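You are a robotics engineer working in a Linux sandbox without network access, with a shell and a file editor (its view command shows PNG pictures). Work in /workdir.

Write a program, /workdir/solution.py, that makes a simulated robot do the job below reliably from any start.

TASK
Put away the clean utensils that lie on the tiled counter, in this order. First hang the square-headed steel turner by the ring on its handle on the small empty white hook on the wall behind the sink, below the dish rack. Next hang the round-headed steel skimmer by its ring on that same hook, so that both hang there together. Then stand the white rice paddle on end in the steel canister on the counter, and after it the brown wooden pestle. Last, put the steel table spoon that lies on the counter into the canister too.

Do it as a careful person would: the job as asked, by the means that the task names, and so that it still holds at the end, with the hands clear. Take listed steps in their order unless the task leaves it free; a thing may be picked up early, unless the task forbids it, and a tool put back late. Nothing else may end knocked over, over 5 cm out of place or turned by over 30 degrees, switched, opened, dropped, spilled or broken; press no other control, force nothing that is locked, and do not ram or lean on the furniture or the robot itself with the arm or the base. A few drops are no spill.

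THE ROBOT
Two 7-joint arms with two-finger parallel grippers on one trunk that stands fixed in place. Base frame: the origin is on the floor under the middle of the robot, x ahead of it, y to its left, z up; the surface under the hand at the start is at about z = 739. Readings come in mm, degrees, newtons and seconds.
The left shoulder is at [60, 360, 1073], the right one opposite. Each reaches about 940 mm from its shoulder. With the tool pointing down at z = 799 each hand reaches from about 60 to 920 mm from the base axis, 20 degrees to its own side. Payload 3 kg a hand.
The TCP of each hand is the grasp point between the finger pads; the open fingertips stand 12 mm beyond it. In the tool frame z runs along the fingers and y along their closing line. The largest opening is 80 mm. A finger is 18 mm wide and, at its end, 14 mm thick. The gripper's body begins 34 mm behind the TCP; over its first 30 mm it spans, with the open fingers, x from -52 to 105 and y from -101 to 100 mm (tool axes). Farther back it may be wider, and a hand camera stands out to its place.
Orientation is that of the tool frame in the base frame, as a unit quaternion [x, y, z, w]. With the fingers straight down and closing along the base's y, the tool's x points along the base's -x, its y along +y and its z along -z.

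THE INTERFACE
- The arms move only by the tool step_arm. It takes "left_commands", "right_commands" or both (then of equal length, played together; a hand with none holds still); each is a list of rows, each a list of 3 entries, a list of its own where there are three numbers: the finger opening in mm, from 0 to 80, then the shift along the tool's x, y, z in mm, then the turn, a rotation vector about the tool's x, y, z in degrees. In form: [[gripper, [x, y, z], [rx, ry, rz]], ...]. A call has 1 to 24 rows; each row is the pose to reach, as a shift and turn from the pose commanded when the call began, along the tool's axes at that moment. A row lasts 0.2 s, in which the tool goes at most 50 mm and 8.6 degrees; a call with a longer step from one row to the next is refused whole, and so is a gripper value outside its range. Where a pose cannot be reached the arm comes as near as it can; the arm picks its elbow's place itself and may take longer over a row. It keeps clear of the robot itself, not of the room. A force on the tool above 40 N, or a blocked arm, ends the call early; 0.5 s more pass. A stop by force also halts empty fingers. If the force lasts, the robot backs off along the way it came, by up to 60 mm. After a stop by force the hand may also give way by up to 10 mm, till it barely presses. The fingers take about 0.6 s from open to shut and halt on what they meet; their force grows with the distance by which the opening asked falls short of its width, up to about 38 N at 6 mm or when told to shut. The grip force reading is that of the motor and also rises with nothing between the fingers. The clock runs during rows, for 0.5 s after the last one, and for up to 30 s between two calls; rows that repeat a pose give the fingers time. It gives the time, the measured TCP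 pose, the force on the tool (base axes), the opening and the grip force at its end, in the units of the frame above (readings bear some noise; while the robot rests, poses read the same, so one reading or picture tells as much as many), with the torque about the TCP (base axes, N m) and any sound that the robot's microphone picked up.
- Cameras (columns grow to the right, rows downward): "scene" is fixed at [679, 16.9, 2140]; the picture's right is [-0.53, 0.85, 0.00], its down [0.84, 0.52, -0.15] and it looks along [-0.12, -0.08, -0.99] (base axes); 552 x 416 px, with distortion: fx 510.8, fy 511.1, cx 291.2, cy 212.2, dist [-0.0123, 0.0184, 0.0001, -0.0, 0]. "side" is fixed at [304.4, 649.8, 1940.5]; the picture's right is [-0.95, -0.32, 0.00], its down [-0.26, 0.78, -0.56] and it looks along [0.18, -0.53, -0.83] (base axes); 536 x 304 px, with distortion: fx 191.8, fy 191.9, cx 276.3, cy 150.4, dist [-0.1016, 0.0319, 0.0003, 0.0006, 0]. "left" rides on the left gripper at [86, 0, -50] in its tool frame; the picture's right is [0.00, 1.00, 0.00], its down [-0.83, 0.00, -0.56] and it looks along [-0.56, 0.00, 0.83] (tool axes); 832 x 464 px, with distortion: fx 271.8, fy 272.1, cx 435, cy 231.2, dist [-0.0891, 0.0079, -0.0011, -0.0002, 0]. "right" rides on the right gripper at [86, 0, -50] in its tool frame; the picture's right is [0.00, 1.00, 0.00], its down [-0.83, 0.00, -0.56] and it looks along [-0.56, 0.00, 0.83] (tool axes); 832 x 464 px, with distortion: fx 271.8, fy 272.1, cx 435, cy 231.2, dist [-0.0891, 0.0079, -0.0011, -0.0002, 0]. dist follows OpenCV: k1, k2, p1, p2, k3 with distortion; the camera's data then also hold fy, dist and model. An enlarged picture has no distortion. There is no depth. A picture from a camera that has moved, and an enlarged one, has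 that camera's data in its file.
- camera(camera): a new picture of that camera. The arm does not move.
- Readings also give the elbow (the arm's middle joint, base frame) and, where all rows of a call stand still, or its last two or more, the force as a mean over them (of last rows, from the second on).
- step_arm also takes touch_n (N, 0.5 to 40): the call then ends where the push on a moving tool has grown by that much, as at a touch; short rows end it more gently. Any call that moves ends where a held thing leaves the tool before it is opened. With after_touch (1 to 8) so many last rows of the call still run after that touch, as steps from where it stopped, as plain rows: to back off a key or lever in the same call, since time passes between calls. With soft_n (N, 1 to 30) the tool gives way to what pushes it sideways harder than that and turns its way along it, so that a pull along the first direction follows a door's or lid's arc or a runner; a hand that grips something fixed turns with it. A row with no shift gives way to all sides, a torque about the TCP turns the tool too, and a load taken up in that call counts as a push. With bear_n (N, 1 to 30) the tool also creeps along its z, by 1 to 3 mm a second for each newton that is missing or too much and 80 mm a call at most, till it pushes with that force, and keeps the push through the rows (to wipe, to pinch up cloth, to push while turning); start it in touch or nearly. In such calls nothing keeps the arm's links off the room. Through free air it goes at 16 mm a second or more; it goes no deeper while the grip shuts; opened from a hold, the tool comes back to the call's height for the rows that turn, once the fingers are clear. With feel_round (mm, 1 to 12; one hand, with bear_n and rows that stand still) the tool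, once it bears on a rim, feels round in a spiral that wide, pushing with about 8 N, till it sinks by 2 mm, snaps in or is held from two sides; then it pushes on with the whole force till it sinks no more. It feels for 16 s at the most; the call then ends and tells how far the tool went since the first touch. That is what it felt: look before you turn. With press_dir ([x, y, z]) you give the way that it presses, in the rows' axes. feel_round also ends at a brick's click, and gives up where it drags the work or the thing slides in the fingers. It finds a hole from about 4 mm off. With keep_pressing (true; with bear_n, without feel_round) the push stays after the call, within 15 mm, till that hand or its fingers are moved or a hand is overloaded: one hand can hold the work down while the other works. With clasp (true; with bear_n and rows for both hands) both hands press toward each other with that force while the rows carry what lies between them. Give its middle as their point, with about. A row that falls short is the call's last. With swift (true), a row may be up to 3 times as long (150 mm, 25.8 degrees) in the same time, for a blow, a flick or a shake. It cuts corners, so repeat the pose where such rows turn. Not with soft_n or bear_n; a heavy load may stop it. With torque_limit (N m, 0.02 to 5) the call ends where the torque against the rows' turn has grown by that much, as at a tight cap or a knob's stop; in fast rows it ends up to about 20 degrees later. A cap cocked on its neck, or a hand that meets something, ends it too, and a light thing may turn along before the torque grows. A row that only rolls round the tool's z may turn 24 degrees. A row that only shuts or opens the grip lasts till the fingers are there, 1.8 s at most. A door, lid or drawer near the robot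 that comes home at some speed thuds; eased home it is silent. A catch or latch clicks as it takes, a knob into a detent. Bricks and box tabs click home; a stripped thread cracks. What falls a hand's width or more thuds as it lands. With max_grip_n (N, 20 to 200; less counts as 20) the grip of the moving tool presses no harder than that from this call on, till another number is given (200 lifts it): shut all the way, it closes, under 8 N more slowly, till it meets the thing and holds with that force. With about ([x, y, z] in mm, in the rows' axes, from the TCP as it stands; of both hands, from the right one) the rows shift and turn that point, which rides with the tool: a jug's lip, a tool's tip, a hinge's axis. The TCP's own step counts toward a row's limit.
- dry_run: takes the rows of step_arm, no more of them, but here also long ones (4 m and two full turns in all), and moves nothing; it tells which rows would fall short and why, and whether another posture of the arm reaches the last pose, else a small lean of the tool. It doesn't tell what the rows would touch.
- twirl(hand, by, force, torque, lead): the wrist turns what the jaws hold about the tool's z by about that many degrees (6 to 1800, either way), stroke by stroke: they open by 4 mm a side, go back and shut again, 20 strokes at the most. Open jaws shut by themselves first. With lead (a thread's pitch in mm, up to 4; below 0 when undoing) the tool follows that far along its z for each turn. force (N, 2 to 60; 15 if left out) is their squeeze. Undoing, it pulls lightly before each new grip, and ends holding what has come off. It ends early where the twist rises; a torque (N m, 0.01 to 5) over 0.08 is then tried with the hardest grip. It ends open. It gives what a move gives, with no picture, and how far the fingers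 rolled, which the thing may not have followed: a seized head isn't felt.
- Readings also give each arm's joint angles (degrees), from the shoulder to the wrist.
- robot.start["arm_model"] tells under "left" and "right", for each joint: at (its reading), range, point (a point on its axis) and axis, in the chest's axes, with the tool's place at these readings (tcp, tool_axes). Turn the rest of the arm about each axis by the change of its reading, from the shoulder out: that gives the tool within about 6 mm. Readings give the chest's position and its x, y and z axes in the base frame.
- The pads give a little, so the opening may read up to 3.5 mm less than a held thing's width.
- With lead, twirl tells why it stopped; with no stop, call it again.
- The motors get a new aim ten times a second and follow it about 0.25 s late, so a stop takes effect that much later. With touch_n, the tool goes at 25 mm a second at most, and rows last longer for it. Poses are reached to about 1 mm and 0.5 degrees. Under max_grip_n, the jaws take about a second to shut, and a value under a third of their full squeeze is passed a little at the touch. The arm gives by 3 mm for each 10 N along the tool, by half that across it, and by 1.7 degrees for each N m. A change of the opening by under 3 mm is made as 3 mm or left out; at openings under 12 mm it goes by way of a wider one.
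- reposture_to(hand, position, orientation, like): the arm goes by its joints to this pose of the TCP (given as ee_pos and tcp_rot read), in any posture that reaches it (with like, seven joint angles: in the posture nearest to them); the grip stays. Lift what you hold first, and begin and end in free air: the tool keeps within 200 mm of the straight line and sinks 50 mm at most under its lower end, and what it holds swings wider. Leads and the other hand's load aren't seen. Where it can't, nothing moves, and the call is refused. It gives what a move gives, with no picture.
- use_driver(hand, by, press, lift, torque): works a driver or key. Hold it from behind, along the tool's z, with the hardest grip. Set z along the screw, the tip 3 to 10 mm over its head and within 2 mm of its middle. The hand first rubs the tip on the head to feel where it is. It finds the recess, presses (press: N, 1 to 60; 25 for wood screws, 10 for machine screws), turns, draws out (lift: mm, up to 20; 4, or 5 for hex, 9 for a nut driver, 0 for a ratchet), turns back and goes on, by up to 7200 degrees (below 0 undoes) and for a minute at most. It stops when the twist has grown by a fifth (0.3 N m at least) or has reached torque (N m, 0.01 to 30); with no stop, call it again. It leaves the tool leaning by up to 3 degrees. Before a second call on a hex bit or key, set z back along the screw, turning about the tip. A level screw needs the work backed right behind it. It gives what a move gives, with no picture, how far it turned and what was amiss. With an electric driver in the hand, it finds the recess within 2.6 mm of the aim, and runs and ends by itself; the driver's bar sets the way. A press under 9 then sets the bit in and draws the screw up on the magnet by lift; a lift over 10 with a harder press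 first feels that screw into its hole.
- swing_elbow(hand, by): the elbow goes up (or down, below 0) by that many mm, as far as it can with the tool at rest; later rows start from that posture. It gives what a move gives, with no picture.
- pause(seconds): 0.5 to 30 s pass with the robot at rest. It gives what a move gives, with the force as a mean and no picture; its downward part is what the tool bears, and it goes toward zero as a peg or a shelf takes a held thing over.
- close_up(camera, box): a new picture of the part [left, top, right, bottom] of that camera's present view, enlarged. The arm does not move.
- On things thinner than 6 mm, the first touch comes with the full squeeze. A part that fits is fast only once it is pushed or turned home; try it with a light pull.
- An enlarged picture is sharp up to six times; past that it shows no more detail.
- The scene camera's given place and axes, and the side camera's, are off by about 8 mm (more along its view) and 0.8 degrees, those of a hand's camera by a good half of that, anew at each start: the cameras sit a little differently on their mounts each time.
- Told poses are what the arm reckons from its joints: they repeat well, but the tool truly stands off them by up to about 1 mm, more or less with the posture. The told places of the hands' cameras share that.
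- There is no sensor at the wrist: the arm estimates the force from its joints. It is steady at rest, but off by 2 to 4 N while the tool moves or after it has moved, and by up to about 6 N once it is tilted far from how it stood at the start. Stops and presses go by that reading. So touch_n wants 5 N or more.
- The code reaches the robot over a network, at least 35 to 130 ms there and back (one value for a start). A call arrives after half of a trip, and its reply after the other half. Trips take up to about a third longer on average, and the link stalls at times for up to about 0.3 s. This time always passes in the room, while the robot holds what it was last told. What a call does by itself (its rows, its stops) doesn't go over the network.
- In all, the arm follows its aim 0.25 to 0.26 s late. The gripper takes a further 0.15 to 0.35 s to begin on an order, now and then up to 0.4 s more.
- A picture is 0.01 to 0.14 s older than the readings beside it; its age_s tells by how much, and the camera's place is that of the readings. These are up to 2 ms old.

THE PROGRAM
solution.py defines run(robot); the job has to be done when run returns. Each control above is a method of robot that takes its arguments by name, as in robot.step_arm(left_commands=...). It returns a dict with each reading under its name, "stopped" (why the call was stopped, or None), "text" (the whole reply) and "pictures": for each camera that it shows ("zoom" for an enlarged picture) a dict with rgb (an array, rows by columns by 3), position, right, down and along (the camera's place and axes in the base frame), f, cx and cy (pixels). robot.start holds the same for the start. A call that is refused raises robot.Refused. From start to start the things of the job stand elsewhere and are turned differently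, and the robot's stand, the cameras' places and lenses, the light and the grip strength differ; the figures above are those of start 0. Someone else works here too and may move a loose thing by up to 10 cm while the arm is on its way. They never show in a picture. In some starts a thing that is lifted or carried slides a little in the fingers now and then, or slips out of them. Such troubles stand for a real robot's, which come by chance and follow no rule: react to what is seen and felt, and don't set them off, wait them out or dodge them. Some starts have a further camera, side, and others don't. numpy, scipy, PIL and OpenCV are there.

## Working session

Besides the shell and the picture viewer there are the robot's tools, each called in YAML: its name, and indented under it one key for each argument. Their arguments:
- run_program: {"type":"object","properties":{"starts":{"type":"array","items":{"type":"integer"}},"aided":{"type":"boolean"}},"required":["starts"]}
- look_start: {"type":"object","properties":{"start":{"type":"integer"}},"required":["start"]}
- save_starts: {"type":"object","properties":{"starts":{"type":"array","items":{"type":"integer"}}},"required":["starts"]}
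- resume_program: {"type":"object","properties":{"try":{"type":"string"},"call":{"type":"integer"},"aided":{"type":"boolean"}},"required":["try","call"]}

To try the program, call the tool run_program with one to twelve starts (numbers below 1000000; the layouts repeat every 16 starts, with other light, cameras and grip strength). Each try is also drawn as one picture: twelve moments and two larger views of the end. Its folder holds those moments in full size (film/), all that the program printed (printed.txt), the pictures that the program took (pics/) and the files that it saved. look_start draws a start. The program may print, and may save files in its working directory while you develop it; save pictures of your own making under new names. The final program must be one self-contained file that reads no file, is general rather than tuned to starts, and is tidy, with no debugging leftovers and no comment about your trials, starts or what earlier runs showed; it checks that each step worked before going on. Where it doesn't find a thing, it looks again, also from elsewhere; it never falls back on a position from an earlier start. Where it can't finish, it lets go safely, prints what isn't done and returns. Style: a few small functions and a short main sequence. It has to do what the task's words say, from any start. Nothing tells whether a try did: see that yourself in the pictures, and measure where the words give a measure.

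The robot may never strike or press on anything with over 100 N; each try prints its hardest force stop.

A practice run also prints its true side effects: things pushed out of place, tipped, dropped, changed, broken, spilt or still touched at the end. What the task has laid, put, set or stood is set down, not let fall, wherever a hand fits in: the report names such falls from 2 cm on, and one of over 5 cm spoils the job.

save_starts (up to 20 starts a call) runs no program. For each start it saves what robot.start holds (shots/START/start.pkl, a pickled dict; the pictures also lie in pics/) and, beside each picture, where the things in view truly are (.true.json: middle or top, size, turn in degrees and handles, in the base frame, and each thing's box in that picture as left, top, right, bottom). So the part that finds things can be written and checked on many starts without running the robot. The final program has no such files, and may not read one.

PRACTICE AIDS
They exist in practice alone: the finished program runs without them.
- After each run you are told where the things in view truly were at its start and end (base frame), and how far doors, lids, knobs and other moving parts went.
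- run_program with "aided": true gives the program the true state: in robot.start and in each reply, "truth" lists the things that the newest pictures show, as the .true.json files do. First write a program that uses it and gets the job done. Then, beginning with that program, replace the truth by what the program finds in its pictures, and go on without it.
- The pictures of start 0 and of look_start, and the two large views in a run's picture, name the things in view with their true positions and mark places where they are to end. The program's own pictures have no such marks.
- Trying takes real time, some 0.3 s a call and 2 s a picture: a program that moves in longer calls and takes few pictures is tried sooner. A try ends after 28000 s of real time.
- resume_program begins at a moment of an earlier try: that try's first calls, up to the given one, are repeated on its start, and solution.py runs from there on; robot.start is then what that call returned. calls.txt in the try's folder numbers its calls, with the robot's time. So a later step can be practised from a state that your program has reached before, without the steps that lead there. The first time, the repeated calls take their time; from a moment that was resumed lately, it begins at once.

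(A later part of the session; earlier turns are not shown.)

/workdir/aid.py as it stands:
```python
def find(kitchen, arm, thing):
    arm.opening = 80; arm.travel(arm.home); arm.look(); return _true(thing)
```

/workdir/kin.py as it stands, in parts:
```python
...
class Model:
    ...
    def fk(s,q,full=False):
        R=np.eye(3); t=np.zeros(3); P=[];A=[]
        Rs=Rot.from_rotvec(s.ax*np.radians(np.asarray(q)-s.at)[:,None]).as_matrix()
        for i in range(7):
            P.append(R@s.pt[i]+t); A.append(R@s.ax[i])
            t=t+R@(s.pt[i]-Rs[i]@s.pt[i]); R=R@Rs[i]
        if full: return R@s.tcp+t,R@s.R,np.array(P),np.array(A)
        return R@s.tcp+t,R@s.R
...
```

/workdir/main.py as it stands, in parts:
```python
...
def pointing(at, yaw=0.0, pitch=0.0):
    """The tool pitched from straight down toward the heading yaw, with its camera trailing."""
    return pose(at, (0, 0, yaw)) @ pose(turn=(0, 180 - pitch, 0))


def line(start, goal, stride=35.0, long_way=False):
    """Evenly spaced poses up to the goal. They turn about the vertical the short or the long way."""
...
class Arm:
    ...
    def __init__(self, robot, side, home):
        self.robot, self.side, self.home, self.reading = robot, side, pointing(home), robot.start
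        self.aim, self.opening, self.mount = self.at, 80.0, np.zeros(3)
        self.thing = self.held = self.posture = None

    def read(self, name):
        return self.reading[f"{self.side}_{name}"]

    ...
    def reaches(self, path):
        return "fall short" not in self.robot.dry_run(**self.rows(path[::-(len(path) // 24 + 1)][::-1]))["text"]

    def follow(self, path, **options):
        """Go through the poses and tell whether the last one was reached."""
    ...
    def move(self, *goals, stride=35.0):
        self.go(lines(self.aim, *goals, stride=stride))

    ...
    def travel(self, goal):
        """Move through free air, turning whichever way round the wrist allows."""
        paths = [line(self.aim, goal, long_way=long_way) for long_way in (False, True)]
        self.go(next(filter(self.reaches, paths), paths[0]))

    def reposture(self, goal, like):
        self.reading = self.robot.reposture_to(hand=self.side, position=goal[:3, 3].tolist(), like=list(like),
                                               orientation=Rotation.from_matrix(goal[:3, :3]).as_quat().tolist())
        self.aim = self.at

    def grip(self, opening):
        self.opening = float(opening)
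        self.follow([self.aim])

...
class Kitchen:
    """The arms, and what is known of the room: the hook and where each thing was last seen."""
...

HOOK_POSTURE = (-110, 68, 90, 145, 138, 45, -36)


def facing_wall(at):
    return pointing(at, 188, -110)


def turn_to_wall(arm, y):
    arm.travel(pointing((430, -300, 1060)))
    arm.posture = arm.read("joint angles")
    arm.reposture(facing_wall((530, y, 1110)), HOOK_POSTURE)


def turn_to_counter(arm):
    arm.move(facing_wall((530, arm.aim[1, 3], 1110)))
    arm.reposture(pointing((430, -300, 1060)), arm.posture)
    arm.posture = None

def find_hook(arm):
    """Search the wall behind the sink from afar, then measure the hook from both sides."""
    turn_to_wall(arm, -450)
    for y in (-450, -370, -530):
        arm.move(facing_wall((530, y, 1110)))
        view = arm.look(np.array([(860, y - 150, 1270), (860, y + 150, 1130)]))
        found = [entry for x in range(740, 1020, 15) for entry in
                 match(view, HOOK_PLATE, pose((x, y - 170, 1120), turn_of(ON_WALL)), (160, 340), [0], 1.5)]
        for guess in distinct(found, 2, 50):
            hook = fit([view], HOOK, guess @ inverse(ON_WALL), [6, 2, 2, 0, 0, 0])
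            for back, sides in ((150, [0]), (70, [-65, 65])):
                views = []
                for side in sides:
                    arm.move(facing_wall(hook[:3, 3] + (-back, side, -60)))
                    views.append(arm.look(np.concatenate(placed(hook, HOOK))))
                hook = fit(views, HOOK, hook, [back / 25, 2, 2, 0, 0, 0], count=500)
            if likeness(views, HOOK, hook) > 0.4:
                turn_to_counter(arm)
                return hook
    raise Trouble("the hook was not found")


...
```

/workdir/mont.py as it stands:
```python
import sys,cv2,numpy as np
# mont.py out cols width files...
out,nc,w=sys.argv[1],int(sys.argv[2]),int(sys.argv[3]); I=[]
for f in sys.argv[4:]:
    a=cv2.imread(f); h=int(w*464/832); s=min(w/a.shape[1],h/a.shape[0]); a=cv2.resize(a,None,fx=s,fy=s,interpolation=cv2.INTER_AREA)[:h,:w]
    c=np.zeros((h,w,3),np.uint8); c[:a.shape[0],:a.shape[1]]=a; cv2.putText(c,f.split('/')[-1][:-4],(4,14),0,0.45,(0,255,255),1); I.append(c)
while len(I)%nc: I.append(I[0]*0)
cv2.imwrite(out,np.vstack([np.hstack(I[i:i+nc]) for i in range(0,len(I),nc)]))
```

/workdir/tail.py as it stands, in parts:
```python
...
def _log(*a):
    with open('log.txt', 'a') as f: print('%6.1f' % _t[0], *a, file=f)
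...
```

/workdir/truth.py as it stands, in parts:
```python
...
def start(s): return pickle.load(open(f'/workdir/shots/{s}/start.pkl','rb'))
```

View /workdir/runs/007_start12/film.png

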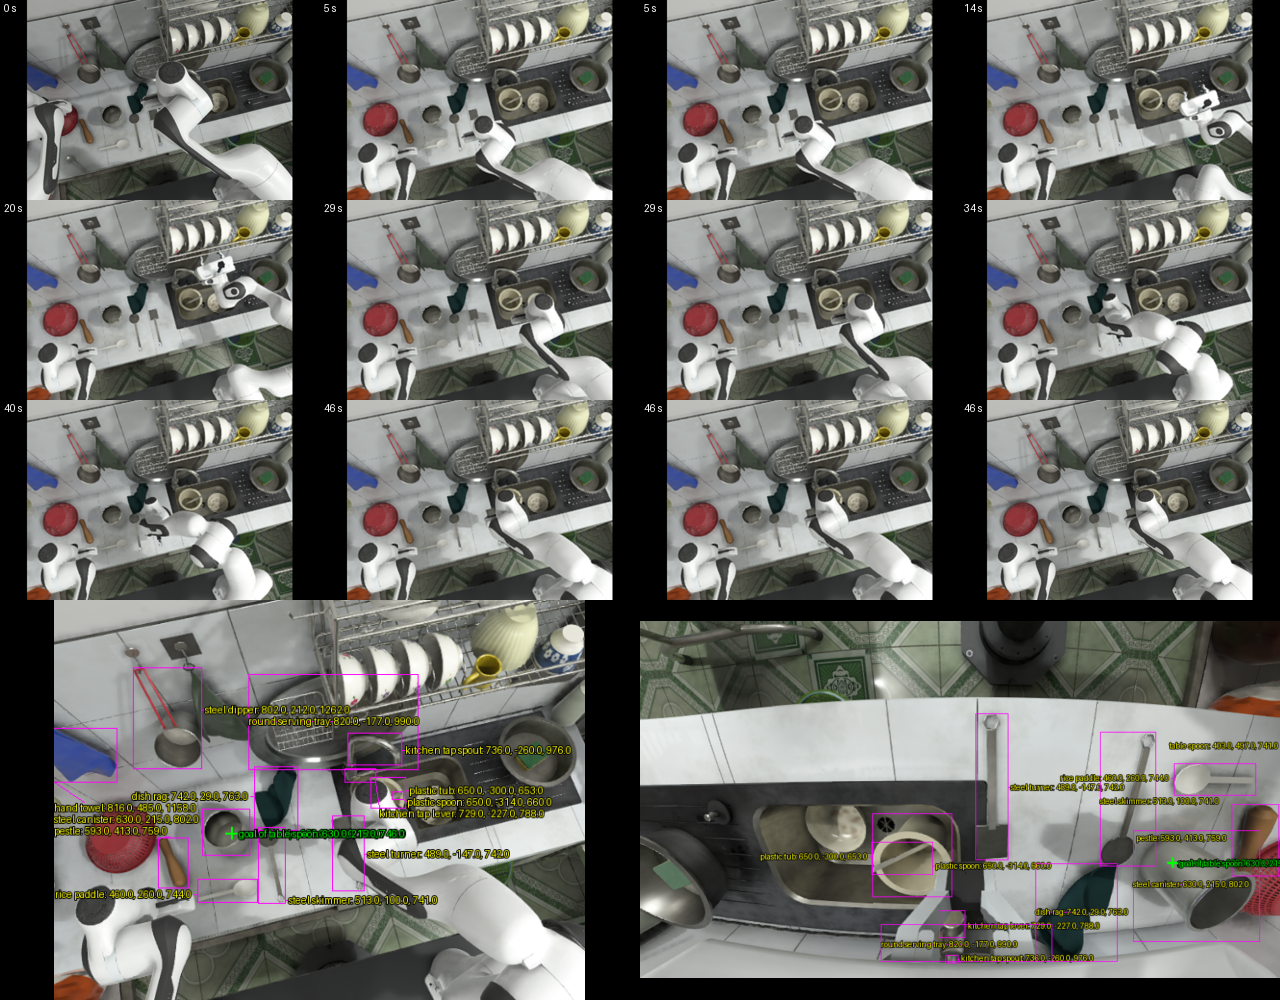

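run_program:
  starts: [28,2]
  aided: true

```text
start 28: the program ran to its end; ended at 48 s after 38 calls; force stops 0; side effects: steel turner is still touched; picture: runs/008_start28/film.png
truly, at the start (base frame, mm): steel turner middle [511.0, -30.0, 741.0], turned -90.0 degrees; white hook top [821.0, -454.0, 1175.0], turned -90.0 degrees; steel skimmer middle [513.0, 100.0, 741.0], turned -90.0 degrees; rice paddle middle [460.0, 260.0, 744.0], turned -90.0 degrees; rack pot top [630.0, 215.0, 743.0], turned 67.0 degrees; pestle middle [593.0, 413.0, 759.0], turned -90.0 degrees; table spoon middle [403.0, 497.0, 741.0], turned 41.0 degrees; steel canister middle [630.0, 215.0, 802.0], turned 67.0 degrees; rice bowl middle [710.0, -185.0, 1379.0], turned -90.0 degrees; rice bowl middle [710.0, -249.0, 1379.0], turned -90.0 degrees; rice bowl middle [710.0, -313.0, 1379.0], turned -90.0 degrees; rice bowl middle [710.0, -377.0, 1379.0], turned -90.0 degrees; small cup middle [670.0, -442.0, 1353.0], turned 110.0 degrees; steel dipper middle [802.0, 212.0, 1262.0], turned 0.0 degrees; towel loop middle [816.0, 122.0, 1381.0], turned -90.0 degrees; kitchen tap spout middle [736.0, -260.0, 976.0], turned to 0.0 degrees (shut -45.0, open 25.0)
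truly, at the end (base frame, mm): steel turner middle [466.0, -299.0, 1067.0], turned -90.0 degrees; white hook top [821.0, -454.0, 1175.0], turned -90.0 degrees; steel skimmer middle [513.0, 100.0, 741.0], turned -90.0 degrees; rice paddle middle [460.0, 260.0, 744.0], turned -90.0 degrees; rack pot top [630.0, 215.0, 743.0], turned 67.0 degrees; pestle middle [593.0, 413.0, 759.0], turned -90.0 degrees; table spoon middle [403.0, 497.0, 741.0], turned 41.0 degrees; steel canister middle [630.0, 215.0, 802.0], turned 67.0 degrees; kitchen tap spout middle [736.0, -260.0, 976.0], turned to 0.0 degrees (shut -45.0, open 25.0); small cup middle [670.0, -442.0, 1353.0], turned 110.0 degrees; kitchen tap lever middle [729.0, -227.0, 788.0], turned to 0.0 degrees (shut 0.0, open 50.0); round serving tray middle [820.0, -177.0, 990.0], turned -90.0 degrees; rice bowl middle [710.0, -313.0, 1379.0], turned -90.0 degrees; rice bowl middle [710.0, -249.0, 1379.0], turned -90.0 degrees; rice bowl middle [710.0, -377.0, 1379.0], turned -90.0 degrees; steel dipper middle [802.0, 212.0, 1262.0], turned 0.0 degrees
truly, parts that move: kitchen tap spout turns from -45 (shut) to 25 (open) degrees: 0 at the start, 0 to 0 on the way, 0 at the end; kitchen tap lever turns from 0 (shut) to 50 (open) degrees: 0 at the start, 0 to 0 on the way, 0 at the end
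ine 583, in call
    r = getattr(s._r, name)(**k); s._see(r)
           ~~~~~~~~~~~~^^
Refused: it found no way there; nothing moved

start 2: the program ran to its end; ended at 45 s after 38 calls; force stops 0; side effects: steel turner is still touched; picture: runs/008_start2/film.png
truly, at the start (base frame, mm): steel turner middle [511.0, -80.0, 741.0], turned -90.0 degrees; white hook top [821.0, -504.0, 1175.0], turned -90.0 degrees; steel skimmer middle [513.0, 50.0, 741.0], turned -90.0 degrees; rice paddle middle [460.0, 191.0, 744.0], turned -85.0 degrees; rack pot top [626.0, 157.0, 743.0], turned -93.0 degrees; pestle middle [593.0, 363.0, 759.0], turned -90.0 degrees; table spoon middle [491.0, 529.0, 741.0], turned 54.0 degrees; steel canister middle [626.0, 157.0, 802.0], turned -93.0 degrees; rice bowl middle [710.0, -235.0, 1379.0], turned -90.0 degrees; steel dipper middle [802.0, 162.0, 1262.0], turned 0.0 degrees; rice bowl middle [710.0, -299.0, 1379.0], turned -90.0 degrees; hand towel middle [816.0, 435.0, 1158.0], its own corners [[801.0, 500.0, 1059.0], [814.0, 368.0, 1107.0], [825.0, 378.0, 1069.0], [835.0, 496.0, 1107.0]], 17% lying open; rice bowl middle [710.0, -363.0, 1379.0], turned -90.0 degrees; hand towel middle [812.0, 69.0, 1187.0], its own corners [[789.0, 115.0, 1139.0], [806.0, 4.0, 1051.0], [816.0, 72.0, 1367.0], [832.0, 114.0, 1130.0]], 19% lying open; towel loop middle [816.0, 72.0, 1381.0], turned -90.0 degrees; rice bowl middle [710.0, -427.0, 1379.0], turned -90.0 degrees
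truly, at the end (base frame, mm): steel turner middle [470.0, -300.0, 1064.0], turned -90.0 degrees; white hook top [821.0, -504.0, 1175.0], turned -90.0 degrees; steel skimmer middle [513.0, 50.0, 741.0], turned -90.0 degrees; rice paddle middle [460.0, 191.0, 744.0], turned -85.0 degrees; rack pot top [626.0, 157.0, 743.0], turned -93.0 degrees; pestle middle [593.0, 363.0, 759.0], turned -90.0 degrees; table spoon middle [491.0, 529.0, 741.0], turned 54.0 degrees; steel canister middle [626.0, 157.0, 802.0], turned -93.0 degrees; kitchen tap spout middle [736.0, -310.0, 976.0], turned to 0.0 degrees (shut -45.0, open 25.0); kitchen tap lever middle [729.0, -277.0, 788.0], turned to 0.0 degrees (shut 0.0, open 50.0); round serving tray middle [820.0, -227.0, 990.0], turned -90.0 degrees; rice bowl middle [710.0, -299.0, 1379.0], turned -90.0 degrees; rice bowl middle [710.0, -235.0, 1379.0], turned -90.0 degrees; small cup middle [670.0, -492.0, 1353.0], turned 110.0 degrees; rice bowl middle [710.0, -363.0, 1379.0], turned -90.0 degrees; bag of garlic middle [739.0, 622.0, 1160.0], turned -90.0 degrees
truly, parts that move: kitchen tap spout turns from -45 (shut) to 25 (open) degrees: 0 at the start, 0 to 0 on the way, 0 at the end; kitchen tap lever turns from 0 (shut) to 50 (open) degrees: 0 at the start, 0 to 0 on the way, 0 at the end
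ine 583, in call
    r = getattr(s._r, name)(**k); s._see(r)
           ~~~~~~~~~~~~^^
Refused: it found no way there; nothing moved
```

```bash
cd /workdir && python3 - <<'E'
from kin import *; from truth import start
np.set_printoptions(precision=2,suppress=True,linewidth=200)
M=Model(start(0)['arm_model']['right'])
for a,b in (([16,-30,-7,150,-4,60,12],[-126,69,98,157,136,42,-32]),([23,10,11,120,12,70,27],[-90,65,85,116,140,45,-30])):
  a,b=np.array(a),np.array(b)
  for t in np.linspace(0,1,9):
    q=a+t*(b-a); p,R,P,A=M.fk(q,True); print(q.round(),p.round(),'z',R[:,2],'x',R[:,0],'elbow',P[3].round())
  print()
E
grep -n "reposture" runs/003_start0/solution.py | head -3; tail -5 runs/008_start2/calls.txt | cut -c1-300
```

```text
[ 16. -30.  -7. 150.  -4.  60.  12.] [ 431. -304. 1059.] z [-0.  0. -1.] x [-1.  0.  0.] elbow [ -21. -394. 1388.]
[ -2. -18.   6. 151.  14.  58.   6.] [ 426. -307.  977.] z [-0.19  0.15 -0.97] x [-0.96  0.17  0.21] elbow [  43. -351. 1399.]
[-20.  -5.  19. 152.  31.  56.   1.] [ 412. -305.  902.] z [-0.28  0.4  -0.87] x [-0.85  0.32  0.42] elbow [ 115. -351. 1395.]
[-37.   7.  32. 153.  48.  53.  -4.] [ 400. -290.  849.] z [-0.22  0.67 -0.71] x [-0.68  0.42  0.6 ] elbow [ 173. -390. 1378.]
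[-55.  20.  46. 154.  66.  51. -10.] [ 406. -267.  831.] z [-0.    0.87 -0.49] x [-0.49  0.43  0.76] elbow [ 200. -457. 1352.]
[-73.  32.  59. 154.  84.  49. -16.] [ 438. -254.  852.] z [ 0.31  0.92 -0.26] x [-0.34  0.36  0.87] elbow [ 188. -533. 1319.]
[-90.  44.  72. 155. 101.  46. -21.] [ 487. -274.  912.] z [ 0.62  0.78 -0.02] x [-0.25  0.23  0.94] elbow [ 136. -600. 1281.]
[-108.   57.   85.  156.  118.   44.  -26.] [ 529. -339. 1002.] z [0.85 0.5  0.18] x [-0.25  0.08  0.97] elbow [  54. -640. 1241.]
[-126.   69.   98.  157.  136.   42.  -32.] [ 529. -443. 1112.] z [0.93 0.15 0.35] x [-0.35 -0.04  0.94] elbow [ -45. -643. 1197.]

[ 23.  10.  11. 120.  12.  70.  27.] [453. -51. 967.] z [-0.4   0.01 -0.92] x [-0.92 -0.02  0.4 ] elbow [ 178. -293. 1370.]
[  9.  17.  20. 120.  28.  67.  20.] [468. -41. 935.] z [-0.51  0.31 -0.8 ] x [-0.84  0.03  0.54] elbow [ 219. -306. 1353.]
[ -5.  24.  30. 119.  44.  64.  13.] [500. -36. 923.] z [-0.48  0.63 -0.62] x [-0.76  0.05  0.65] elbow [ 256. -337. 1333.]
[-19.  31.  39. 118.  60.  61.   6.] [550. -47. 931.] z [-0.3   0.88 -0.38] x [-0.69  0.08  0.72] elbow [ 281. -383. 1312.]
[-34.  38.  48. 118.  76.  58.  -2.] [613. -83. 955.] z [ 0.    0.99 -0.13] x [-0.63  0.1   0.77] elbow [ 291. -439. 1290.]
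[-48.  44.  57. 118.  92.  54.  -9.] [ 678. -153.  993.] z [0.35 0.93 0.1 ] x [-0.56  0.12  0.82] elbow [ 282. -500. 1268.]
[-62.  51.  66. 117. 108.  51. -16.] [ 730. -256. 1039.] z [0.65 0.71 0.28] x [-0.5   0.12  0.86] elbow [ 253. -559. 1245.]
[-76.  58.  76. 116. 124.  48. -23.] [ 756. -387. 1091.] z [0.85 0.37 0.38] x [-0.44  0.07  0.9 ] elbow [ 206. -611. 1223.]
[-90.  65.  85. 116. 140.  45. -30.] [ 742. -533. 1148.] z [ 0.91 -0.    0.42] x [-0.42 -0.02  0.91] elbow [ 142. -649. 1200.]

25:        s.last=s.r.reposture_to(hand=h,position=[float(a) for a in p],orientation=Rot.from_matrix(R).as_quat().tolist(),**k); s.show(h,'repost')
33 40.1 s step_arm
34 41.5 s step_arm
35 42.6 s step_arm
36 42.7 s dry_run
37 45.0 s step_arm
```

```bash
cd /workdir && cat > x1.py <<'E'
def _run0(robot):
    k=Kitchen(robot); a=k.right
    a.move(a.home)
    def tr(path):
        _log('reach',a.reaches(path))
        for i in range(0,len(path),7):
            if not a.follow(path[i:i+7]): return
    for start,goal in (((473,-30,900),(560,-450,1110)),((430,-100,960),(530,-450,1110)),((400,-200,1000),(600,-450,1110))):
        _log('---',start,goal)
        a.travel(pointing(start,0,-15))
        tr(line(a.aim,facing_wall(goal)))
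        a.move(facing_wall((740,-450,1120)))
        a.move(facing_wall(goal))
        tr(line(a.aim,pointing(start,0,-15)))
        a.move(a.home)
E
cat main.py tail.py x1.py > solution.py
```

```text
(no output)
```

run_program:
  starts: [0]
  aided: true

```text
start 0: the program ran to its end; ended at 97 s after 58 calls; force stops 0; side effects: none; picture: runs/009_start0/film.png
truly, at the start (base frame, mm): steel turner middle [561.0, -30.0, 741.0], turned -90.0 degrees; white hook top [871.0, -454.0, 1175.0], turned -90.0 degrees; steel skimmer middle [563.0, 100.0, 741.0], turned -90.0 degrees; rice paddle middle [465.0, 229.0, 744.0], turned -178.0 degrees; rack pot top [684.0, 267.0, 743.0], turned 25.0 degrees; pestle middle [643.0, 413.0, 759.0], turned -90.0 degrees; table spoon middle [493.0, 580.0, 741.0], turned 4.0 degrees; steel canister middle [684.0, 267.0, 802.0], turned 25.0 degrees; rice bowl middle [760.0, -185.0, 1379.0], turned -90.0 degrees; rice bowl middle [760.0, -249.0, 1379.0], turned -90.0 degrees; steel dipper middle [852.0, 212.0, 1262.0], turned 0.0 degrees; rice bowl middle [760.0, -313.0, 1379.0], turned -90.0 degrees; hand towel middle [866.0, 485.0, 1158.0], its own corners [[851.0, 550.0, 1059.0], [864.0, 418.0, 1107.0], [875.0, 428.0, 1069.0], [885.0, 546.0, 1107.0]], 17% lying open; rice bowl middle [760.0, -377.0, 1379.0], turned -90.0 degrees; hand towel middle [862.0, 119.0, 1187.0], its own corners [[839.0, 165.0, 1139.0], [856.0, 54.0, 1051.0], [866.0, 122.0, 1367.0], [882.0, 164.0, 1130.0]], 19% lying open; tea cup middle [800.0, -173.0, 1603.0], turned -90.0 degrees
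truly, at the end (base frame, mm): steel turner middle [561.0, -30.0, 741.0], turned -90.0 degrees; white hook top [871.0, -454.0, 1175.0], turned -90.0 degrees; steel skimmer middle [563.0, 100.0, 741.0], turned -90.0 degrees; rice paddle middle [465.0, 229.0, 744.0], turned -178.0 degrees; rack pot top [684.0, 267.0, 743.0], turned 25.0 degrees; pestle middle [643.0, 413.0, 759.0], turned -90.0 degrees; table spoon middle [493.0, 580.0, 741.0], turned 4.0 degrees; steel canister middle [684.0, 267.0, 802.0], turned 25.0 degrees; steel dipper middle [852.0, 212.0, 1262.0], turned 0.0 degrees; hand towel middle [866.0, 485.0, 1158.0], its own corners [[851.0, 550.0, 1059.0], [864.0, 418.0, 1107.0], [875.0, 428.0, 1069.0], [885.0, 546.0, 1107.0]], 17% lying open; hand towel middle [862.0, 119.0, 1187.0], its own corners [[839.0, 165.0, 1139.0], [856.0, 54.0, 1051.0], [866.0, 122.0, 1367.0], [882.0, 164.0, 1130.0]], 19% lying open; kitchen tap spout middle [786.0, -260.0, 976.0], turned to 0.0 degrees (shut -45.0, open 25.0)
truly, parts that move: kitchen tap spout turns from -45 (shut) to 25 (open) degrees: 0 at the start, 0 to 0 on the way, 0 at the end; kitchen tap lever turns from 0 (shut) to 50 (open) degrees: 0 at the start, 0 to 0 on the way, 0 at the end
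```

```bash
cd /workdir && cat runs/009_start0/log.txt | sed 's/[a-z_>]*follow//' | cut -c1-200
```

```text
   2.2 #1 r  (400.3 -60.0 1059.4 | y0.0) p-0 [30, -16, 11, 137, 4, 58, 39] F [0.3, 0.2, -0.2] gap 79.9 
   2.2 --- (473, -30, 900) (560, -450, 1110)
   4.1 #3 r  (473.2 -30.4 900.1 | y0.4) p15 [27, 17, 9, 122, 7, 54, 31] F [0.7, -0.2, -0.5] gap 79.9 
   4.1 reach True
   6.2 #5 r  (488.8 -106.6 938.1 | y-31.1) p32 [18, 13, 5, 122, 26, 68, 38] F [0.7, 1.1, -0.7] gap 79.9 
   8.2 #6 r  (504.3 -180.8 975.6 | y-61.6) p49 [8, 7, -1, 128, 47, 74, 42] F [2.0, 0.1, 0.0] gap 79.9 
  10.2 #7 r  (520.2 -256.4 1013.1 | y-92.6) p66 [0, 0, -8, 139, 70, 76, 43] F [2.0, -0.3, -0.5] gap 79.9 
  12.2 #8 r  (535.7 -332.0 1050.6 | y-123.4) p83 [-5, -8, -13, 150, 97, 74, 38] F [0.9, 0.0, -1.4] gap 79.9 
  14.2 #9 r  (551.5 -407.4 1088.2 | y-154.0) p100 [-6, -13, -16, 157, 131, 74, 24] F [0.4, 1.0, -1.7] gap 79.9 
  15.5 #10 r  (559.7 -450.6 1110.1 | y-172.2) p110 [-5, -12, -16, 159, 152, 79, 12] F [0.5, 1.0, -2.0] gap 79.9 
  18.1 #11 r  (739.7 -452.0 1120.6 | y-171.9) p110 [-1, 13, -12, 126, 161, 72, 16] F [0.3, 0.5, -1.8] gap 79.9 
  20.6 #12 r  (561.0 -449.7 1109.2 | y-171.9) p110 [-5, -12, -15, 159, 152, 80, 12] F [1.1, 1.2, -1.0] gap 79.9 
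  20.6 reach True
  22.7 #14 r  (544.9 -374.3 1072.1 | y-141.5) p93 [-6, -12, -14, 155, 116, 73, 30] F [1.1, -1.5, -1.7] gap 79.9 
  24.7 #15 r  (529.0 -298.7 1033.9 | y-110.1) p76 [-4, -5, -11, 145, 85, 75, 40] F [1.2, -1.3, 0.8] gap 79.9 
  26.7 #16 r  (513.9 -223.8 995.7 | y-79.4) p59 [2, 3, -5, 134, 60, 75, 43] F [1.9, -0.6, 1.4] gap 79.9 
  28.7 #17 r  (498.4 -148.2 959.0 | y-48.3) p42 [11, 10, 2, 125, 38, 72, 41] F [2.0, -0.9, 0.0] gap 79.9 
  30.7 #18 r  (482.4 -72.8 921.4 | y-17.4) p25 [21, 15, 8, 121, 18, 63, 36] F [0.9, -0.1, 0.8] gap 79.9 
  32.1 #19 r  (473.3 -30.3 900.0 | y-0.0) p15 [26, 17, 10, 122, 7, 54, 32] F [1.0, 0.2, -0.5] gap 79.9 
  34.1 #20 r  (399.8 -59.9 1060.2 | y-0.0) p-0 [31, -16, 10, 137, 3, 58, 39] F [1.2, -0.9, -0.2] gap 79.9 
  34.1 --- (430, -100, 960) (530, -450, 1110)
  35.6 #22 r  (429.7 -99.8 960.5 | y-0.1) p15 [27, 0, 5, 135, 9, 59, 27] F [0.7, -0.5, 0.2] gap 79.9 
  35.6 reach True
  37.7 #24 r  (448.4 -162.6 986.7 | y-31.2) p32 [20, 0, -2, 132, 25, 73, 36] F [1.4, -0.2, -0.6] gap 79.9 
  39.6 #25 r  (465.3 -225.7 1013.8 | y-61.7) p49 [11, -3, -10, 135, 43, 80, 43] F [1.2, -1.1, 0.3] gap 79.9 
  41.8 #26 r  (483.4 -288.7 1040.8 | y-92.6) p66 [4, -9, -18, 144, 64, 78, 45] F [3.2, 0.0, 0.0] gap 79.9 
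  43.8 #27 r  (501.9 -351.7 1067.3 | y-123.6) p83 [0, -16, -23, 154, 91, 73, 40] F [1.2, 0.2, -1.1] gap 79.9 
  45.8 #28 r  (519.3 -414.3 1094.9 | y-154.2) p100 [0, -20, -25, 162, 126, 71, 23] F [0.3, 0.6, -0.8] gap 79.9 
  47.2 #29 r  (530.0 -449.9 1109.8 | y-172.0) p110 [2, -18, -25, 164, 149, 78, 10] F [-0.2, 1.7, -0.4] gap 79.9 
  49.2 #30 r  (739.1 -449.5 1120.9 | y-171.8) p110 [7, 13, -20, 126, 162, 72, 18] F [0.5, 1.8, -2.1] gap 79.9 
  51.3 #31 r  (530.1 -449.4 1109.7 | y-172.1) p110 [4, -18, -27, 164, 149, 78, 10] F [0.2, 1.3, -0.1] gap 79.9 
  51.3 reach True
  53.5 #33 r  (512.4 -387.1 1083.2 | y-141.1) p93 [2, -19, -26, 159, 110, 70, 32] F [0.7, -0.4, -0.6] gap 79.9 
  55.5 #34 r  (494.8 -324.2 1055.7 | y-110.4) p76 [3, -13, -23, 150, 78, 75, 44] F [1.8, -0.5, -0.1] gap 79.9 
  57.6 #35 r  (476.6 -261.6 1028.9 | y-79.4) p59 [8, -6, -16, 139, 54, 80, 44] F [1.1, -0.1, 0.0] gap 79.9 
  59.6 #36 r  (457.9 -198.2 1002.1 | y-48.6) p42 [16, -2, -7, 133, 34, 77, 40] F [1.6, -0.9, 0.6] gap 79.9 
  61.6 #37 r  (440.9 -135.9 975.0 | y-17.7) p25 [23, 0, 1, 132, 17, 68, 33] F [1.2, -0.1, 0.1] gap 79.9 
  63.2 #38 r  (430.2 -99.7 960.3 | y0.0) p15 [27, 0, 5, 135, 9, 59, 26] F [0.5, -0.2, 0.1] gap 79.9 
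  64.6 #39 r  (400.4 -60.5 1059.8 | y-0.0) p-0 [30, -16, 11, 137, 3, 58, 39] F [0.6, -1.4, -1.2] gap 79.9 
  64.6 --- (400, -200, 1000) (600, -450, 1110)
  66.2 #41 r  (400.2 -199.8 1000.2 | y0.1) p15 [24, -17, -1, 146, 6, 65, 19] F [-0.2, 1.2, 0.8] gap 79.9 
  66.2 reach True
  68.3 #43 r  (435.6 -244.7 1019.8 | y-30.9) p32 [16, -8, -8, 135, 19, 80, 32] F [1.9, 0.2, -1.2] gap 79.9 
  70.3 #44 r  (472.1 -289.9 1039.9 | y-61.6) p49 [9, -4, -16, 131, 37, 87, 41] F [1.7, -1.8, -0.3] gap 79.9 
  72.3 #45 r  (507.6 -334.6 1058.8 | y-92.9) p66 [3, -4, -22, 136, 60, 84, 46] F [2.6, -0.9, -0.9] gap 79.9 
  74.3 #46 r  (543.5 -379.6 1078.3 | y-123.6) p83 [1, -8, -25, 146, 90, 76, 42] F [1.0, -0.3, -1.4] gap 79.9 
  76.3 #47 r  (579.3 -424.3 1098.7 | y-154.4) p100 [3, -10, -24, 152, 130, 72, 25] F [0.1, 0.6, -1.2] gap 79.9 
  77.8 #48 r  (600.0 -450.1 1109.9 | y-171.8) p110 [5, -6, -23, 152, 154, 79, 12] F [-0.9, 1.4, -2.0] gap 79.9 
  80.2 #49 r  (739.3 -450.7 1120.5 | y-171.8) p110 [11, 14, -24, 126, 162, 73, 18] F [-0.1, 0.8, -1.6] gap 79.9 
  82.5 #50 r  (600.8 -449.0 1110.0 | y-172.0) p110 [8, -6, -26, 152, 155, 79, 12] F [0.2, 0.5, -1.6] gap 79.9 
  82.5 reach True
  84.8 #52 r  (564.6 -404.1 1090.1 | y-140.9) p93 [4, -10, -28, 150, 112, 72, 34] F [1.6, 0.1, -0.4] gap 79.9 
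  86.8 #53 r  (528.5 -359.3 1071.0 | y-110.4) p76 [4, -7, -27, 142, 76, 80, 46] F [2.2, -0.9, -0.2] gap 79.9 
  89.6 #54 r  (492.4 -315.6 1051.1 | y-79.4) p59 [7, -4, -22, 133, 50, 87, 44] F [2.1, -1.2, -0.2] gap 79.9 
  91.6 #55 r  (456.2 -270.4 1031.6 | y-48.7) p42 [13, -5, -14, 132, 29, 84, 37] F [1.8, -0.9, 0.4] gap 79.9 
  93.6 #56 r  (420.4 -225.4 1011.8 | y-17.4) p25 [20, -11, -5, 138, 12, 74, 27] F [1.4, 0.3, 0.6] gap 79.9 
  95.0 #57 r  (400.2 -199.9 1000.2 | y0.2) p15 [24, -17, -1, 146, 6, 65, 19] F [1.4, -0.3, -0.3] gap 79.9 
  96.7 #58 r  (399.8 -58.8 1060.3 | y-0.0) p-0 [31, -16, 10, 137, 3, 58, 39] F [-0.1, -0.6, -1.0] gap 79.9 
```

```bash
cd /workdir
python3 - <<'E'
s=open('main.py').read()
a=s.index('HOOK_POSTURE ='); b=s.index('def find_hook')
s=s[:a]+'''def facing_wall(at):
    return pointing(at, 188, -110)


def turn_to_wall(arm, y):
    arm.move(facing_wall((560, y, 1110)))


def turn_to_counter(arm):
    arm.move(facing_wall((560, arm.aim[1, 3], 1110)), arm.home)


'''+s[b:]
s=s.replace('(530, y, 1110)','(560, y, 1110)')
a=s.index('    def reposture'); b=s.index('    def grip')
s=s[:a]+s[b:]
s=s.replace('self.held = self.posture = None','self.held = None')
open('main.py','w').write(s)
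E
cat > lg.sh <<'E'
#!/bin/bash
# lg.sh run start [from] [to]
sed -e 's/[a-z_>]*>\([a-z_]*\)>\(move\|feel\|travel\|grip\)\(>go\)\?>follow/\1>\2/' -e 's/>go>follow//' -e 's/stopped in row \([0-9]*\) ([a-z]* hand): /STOP\1 /' -e 's/the force on the tool changed by as much as was asked.*now l[a-z]*/touch/' -e 's/; the commanded.*one//' runs/*$1_start$2/log.txt | cut -c1-190 | sed -n "${3:-1},${4:-\$}p"
E
chmod +x lg.sh; cat main.py tail.py aid.py > solution.py
```

```text
(no output)
```

run_program:
  starts: [28]
  aided: true

```text
start 28: the program ran to its end; ended at 66 s after 41 calls; force stops 0; side effects: steel turner is still touched; picture: runs/010_start28/film.png
truly, at the start (base frame, mm): steel turner middle [511.0, -30.0, 741.0], turned -90.0 degrees; white hook top [821.0, -454.0, 1175.0], turned -90.0 degrees; steel skimmer middle [513.0, 100.0, 741.0], turned -90.0 degrees; rice paddle middle [460.0, 260.0, 744.0], turned -90.0 degrees; rack pot top [630.0, 215.0, 743.0], turned 67.0 degrees; pestle middle [593.0, 413.0, 759.0], turned -90.0 degrees; table spoon middle [403.0, 497.0, 741.0], turned 41.0 degrees; steel canister middle [630.0, 215.0, 802.0], turned 67.0 degrees; rice bowl middle [710.0, -185.0, 1379.0], turned -90.0 degrees; rice bowl middle [710.0, -249.0, 1379.0], turned -90.0 degrees; rice bowl middle [710.0, -313.0, 1379.0], turned -90.0 degrees; rice bowl middle [710.0, -377.0, 1379.0], turned -90.0 degrees; small cup middle [670.0, -442.0, 1353.0], turned 110.0 degrees; steel dipper middle [802.0, 212.0, 1262.0], turned 0.0 degrees; towel loop middle [816.0, 122.0, 1381.0], turned -90.0 degrees; kitchen tap spout middle [736.0, -260.0, 976.0], turned to 0.0 degrees (shut -45.0, open 25.0)
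truly, at the end (base frame, mm): steel turner middle [769.0, -458.0, 1076.0], turned 96.0 degrees; white hook top [821.0, -454.0, 1175.0], turned -90.0 degrees; steel skimmer middle [513.0, 100.0, 741.0], turned -90.0 degrees; rice paddle middle [460.0, 260.0, 744.0], turned -90.0 degrees; rack pot top [630.0, 215.0, 743.0], turned 67.0 degrees; pestle middle [593.0, 413.0, 759.0], turned -90.0 degrees; table spoon middle [403.0, 497.0, 741.0], turned 41.0 degrees; steel canister middle [630.0, 215.0, 802.0], turned 67.0 degrees; kitchen tap spout middle [736.0, -260.0, 976.0], turned to 0.0 degrees (shut -45.0, open 25.0); small cup middle [670.0, -442.0, 1353.0], turned 110.0 degrees; rice bowl middle [710.0, -377.0, 1379.0], turned -90.0 degrees; ribbed bowl middle [750.0, -535.0, 1378.0], turned -90.0 degrees; rice bowl middle [710.0, -313.0, 1379.0], turned -90.0 degrees; round serving tray middle [820.0, -177.0, 990.0], turned -90.0 degrees; patterned bowl middle [693.0, -637.0, 1363.0], turned -90.0 degrees; rice bowl middle [710.0, -249.0, 1379.0], turned -90.0 degrees
truly, parts that move: kitchen tap spout turns from -45 (shut) to 25 (open) degrees: 0 at the start, 0 to 0 on the way, 0 at the end; kitchen tap lever turns from 0 (shut) to 50 (open) degrees: 0 at the start, 0 to 0 on the way, 0 at the end
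ot))
         ~~~~~^^^^^^^^^^^^^^^
  File "solution.py", line 547, in run
    hang(kitchen, TURNER, 25)
    ~~~~^^^^^^^^^^^^^^^^^^^^^
  File "solution.py", line 498, in hang
    raise Trouble(f"the ring of the {thing.name} struck the hook")
<run_path>.Trouble: the ring of the turner struck the hook
```

```bash
cd /workdir && ./lg.sh 010 28 20
```

```text
  49.0 #32 r grasp>grip (477.0 -29.7 754.3 | y-0.6) p30 [-112, -50, 142, 105, 48, 71, 3] F [-0.1, 0.5, 0.9] gap 12.9 
  50.4 #33 r grasp>move (476.6 -30.1 795.1 | y-0.5) p30 [-110, -45, 139, 107, 46, 74, 5] F [-0.7, 1.0, -1.5] gap 12.9 
  51.6 #34 r pick>move (472.4 -30.5 883.7 | y-0.2) p30 [-105, -35, 134, 109, 38, 79, 9] F [-0.3, -0.3, -0.2] gap 12.9 
  57.1 #35 r turn_to_wall>move (529.3 -314.1 1033.8 | y-115.0) p83 [-129, 8, 112, 147, 88, 74, 36] F [2.2, 0.5, 0.8] gap 12.9 
  60.0 #36 r turn_to_wall>move (558.0 -455.4 1109.4 | y-172.2) p110 [-137, 26, 114, 157, 144, 70, -1] F [-0.5, -2.1, -0.5] gap 12.9 
  61.8 #37 r hang>move (740.2 -458.4 1121.3 | y-176.2) p100 [-146, -13, 134, 124, 164, 58, 22] F [-1.9, -2.9, 0.0] gap 12.9 
  61.8    like hang>measure_hold>measure_hold ['v039'] (782.4 -456.0 1189.3 | 101.9 0.3 -146.0) [0.86 0.95] 0.88
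  61.8    hold change (-3.1 0.2 -3.3 | 2.4 -0.3 0.4)
  63.2 #40 r hang>move (749.6 -458.8 1119.0 | y-174.1) p100 [-144, -17, 130, 123, 163, 59, 27] F [-2.1, -2.5, 0.9] gap 12.9 
  65.8 #41 r hang>feel>follow (766.4 -459.1 1113.4 | y-173.9) p101 [-144, -21, 130, 120, 164, 60, 29] F [0.5, -1.6, 1.0] gap 12.9 STOP10 the force on the tool changed by as much as was asked
  65.8 !! TROUBLE the ring of the turner struck the hook
  65.8 Traceback (most recent call last):
  File "solution.py", line 611, in run
    try: _run0(_Robot(robot))
         ~~~~~^^^^^^^^^^^^^^^
  File "solution.py", line 547, in run
    hang(kitchen, TURNER, 25)
    ~~~~^^^^^^^^^^^^^^^^^^^^^
  File "solution.py", line 498, in hang
    raise Trouble(f"the ring of the {thing.name} struck the hook")
<run_path>.Trouble: the ring of the turner struck the hook
```

```bash
cd /workdir && ./lg.sh 010 28 1 19; R=runs/010_start28; ls $R/*.jpg; python3 mont.py v/m.png 2 832 $R/*.jpg
```

```text
   2.4 #1 l move (399.7 360.3 1060.0 | y-0.0) p-0 [0, -37, 0, 155, 0, 62, 0] F [-0.7, -1.8, 1.5] gap 79.9 
   5.7 #3 r move (400.0 -60.1 1060.6 | y-0.0) p-0 [22, -16, 19, 137, 6, 58, 37] F [0.8, -1.0, 1.9] gap 79.9 
  12.0 #5 r turn_to_wall>move (493.4 -288.9 1088.9 | y-100.9) p64 [0, -17, -12, 145, 66, 73, 55] F [0.7, -0.2, 1.3] gap 79.9 
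  16.0 #6 r turn_to_wall>move (560.3 -450.0 1110.0 | y-172.1) p110 [0, -12, -20, 159, 152, 79, 12] F [0.0, -1.1, -0.1] gap 79.9 
  16.8 #7 r find_hook>move (560.3 -449.7 1109.8 | y-172.0) p110 [0, -12, -20, 159, 152, 79, 12] F [0.0, -1.5, -0.2] gap 79.9 
  19.3 #10 r find_hook>move (658.0 -456.5 1127.0 | y-171.9) p110 [2, 1, -18, 141, 157, 75, 15] F [0.0, -2.5, 0.8] gap 79.9 
  22.0 #13 r find_hook>move (735.5 -519.9 1127.9 | y-171.9) p110 [-1, 15, -20, 123, 155, 73, 23] F [-0.3, -4.0, -0.6] gap 79.9 
  23.9 #16 r find_hook>move (735.9 -388.7 1128.1 | y-172.1) p110 [-36, 12, 30, 128, 164, 68, 5] F [0.0, -3.3, 0.1] gap 79.9 
  23.9    like find_hook ['v015', 'v018'] (804.7 -455.3 1186.4 | 0.0 0.0 0.0) [0.5  0.66 0.81] 0.58
  31.9 #19 r turn_to_counter>move (489.8 -245.6 1087.8 | y-96.3) p62 [-130, 28, 130, 147, 51, 55, 65] F [1.1, -0.6, 1.6] gap 79.9 
  37.0 #20 r turn_to_counter>move (399.2 -60.9 1059.5 | y0.1) p-0 [-98, 20, 142, 137, -14, 60, 53] F [2.2, -1.6, 1.4] gap 79.9 
  37.9 #22 r find>travel (399.4 -60.7 1060.0 | y-0.0) p-0 [-98, 20, 142, 137, -14, 60, 53] F [2.1, -1.5, 1.0] gap 79.9 
  39.8 #25 r pick>travel (473.2 -29.9 903.9 | y-0.0) p30 [-108, -31, 137, 109, 35, 80, 12] F [0.2, 0.2, 0.7] gap 79.9 
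  41.0 #26 r pick>move (472.9 -29.8 818.8 | y-0.0) p30 [-112, -40, 142, 108, 41, 74, 7] F [0.7, 0.1, 0.6] gap 79.9 
  41.0    like hang>pick>grasp ['v027'] (401.7 -29.1 741.0 | 0.0 0.0 -0.7) [0.63 0.93] 0.70
  42.7 #28 r grasp>move (476.9 -29.9 798.8 | y-0.6) p30 [-112, -43, 142, 107, 43, 72, 6] F [0.1, 0.4, -0.2] gap 40.0 
  44.9 #29 r grasp>feel (476.5 -30.2 762.0 | y-0.6) p30 [-112, -49, 142, 106, 47, 72, 4] F [0.3, 0.7, 1.5] gap 40.0 
  47.1 #30 r grasp>feel (477.0 -29.7 754.3 | y-0.5) p30 [-112, -50, 142, 105, 48, 71, 3] F [-0.3, 0.3, 1.3] gap 40.0 STOP8 touch
  47.9 #31 r grasp>move (477.0 -29.7 754.3 | y-0.5) p30 [-112, -50, 142, 105, 48, 71, 3] F [-0.3, 0.4, 1.2] gap 40.0 
runs/010_start28/v015.jpg
runs/010_start28/v018.jpg
runs/010_start28/v027.jpg
runs/010_start28/v039.jpg
```

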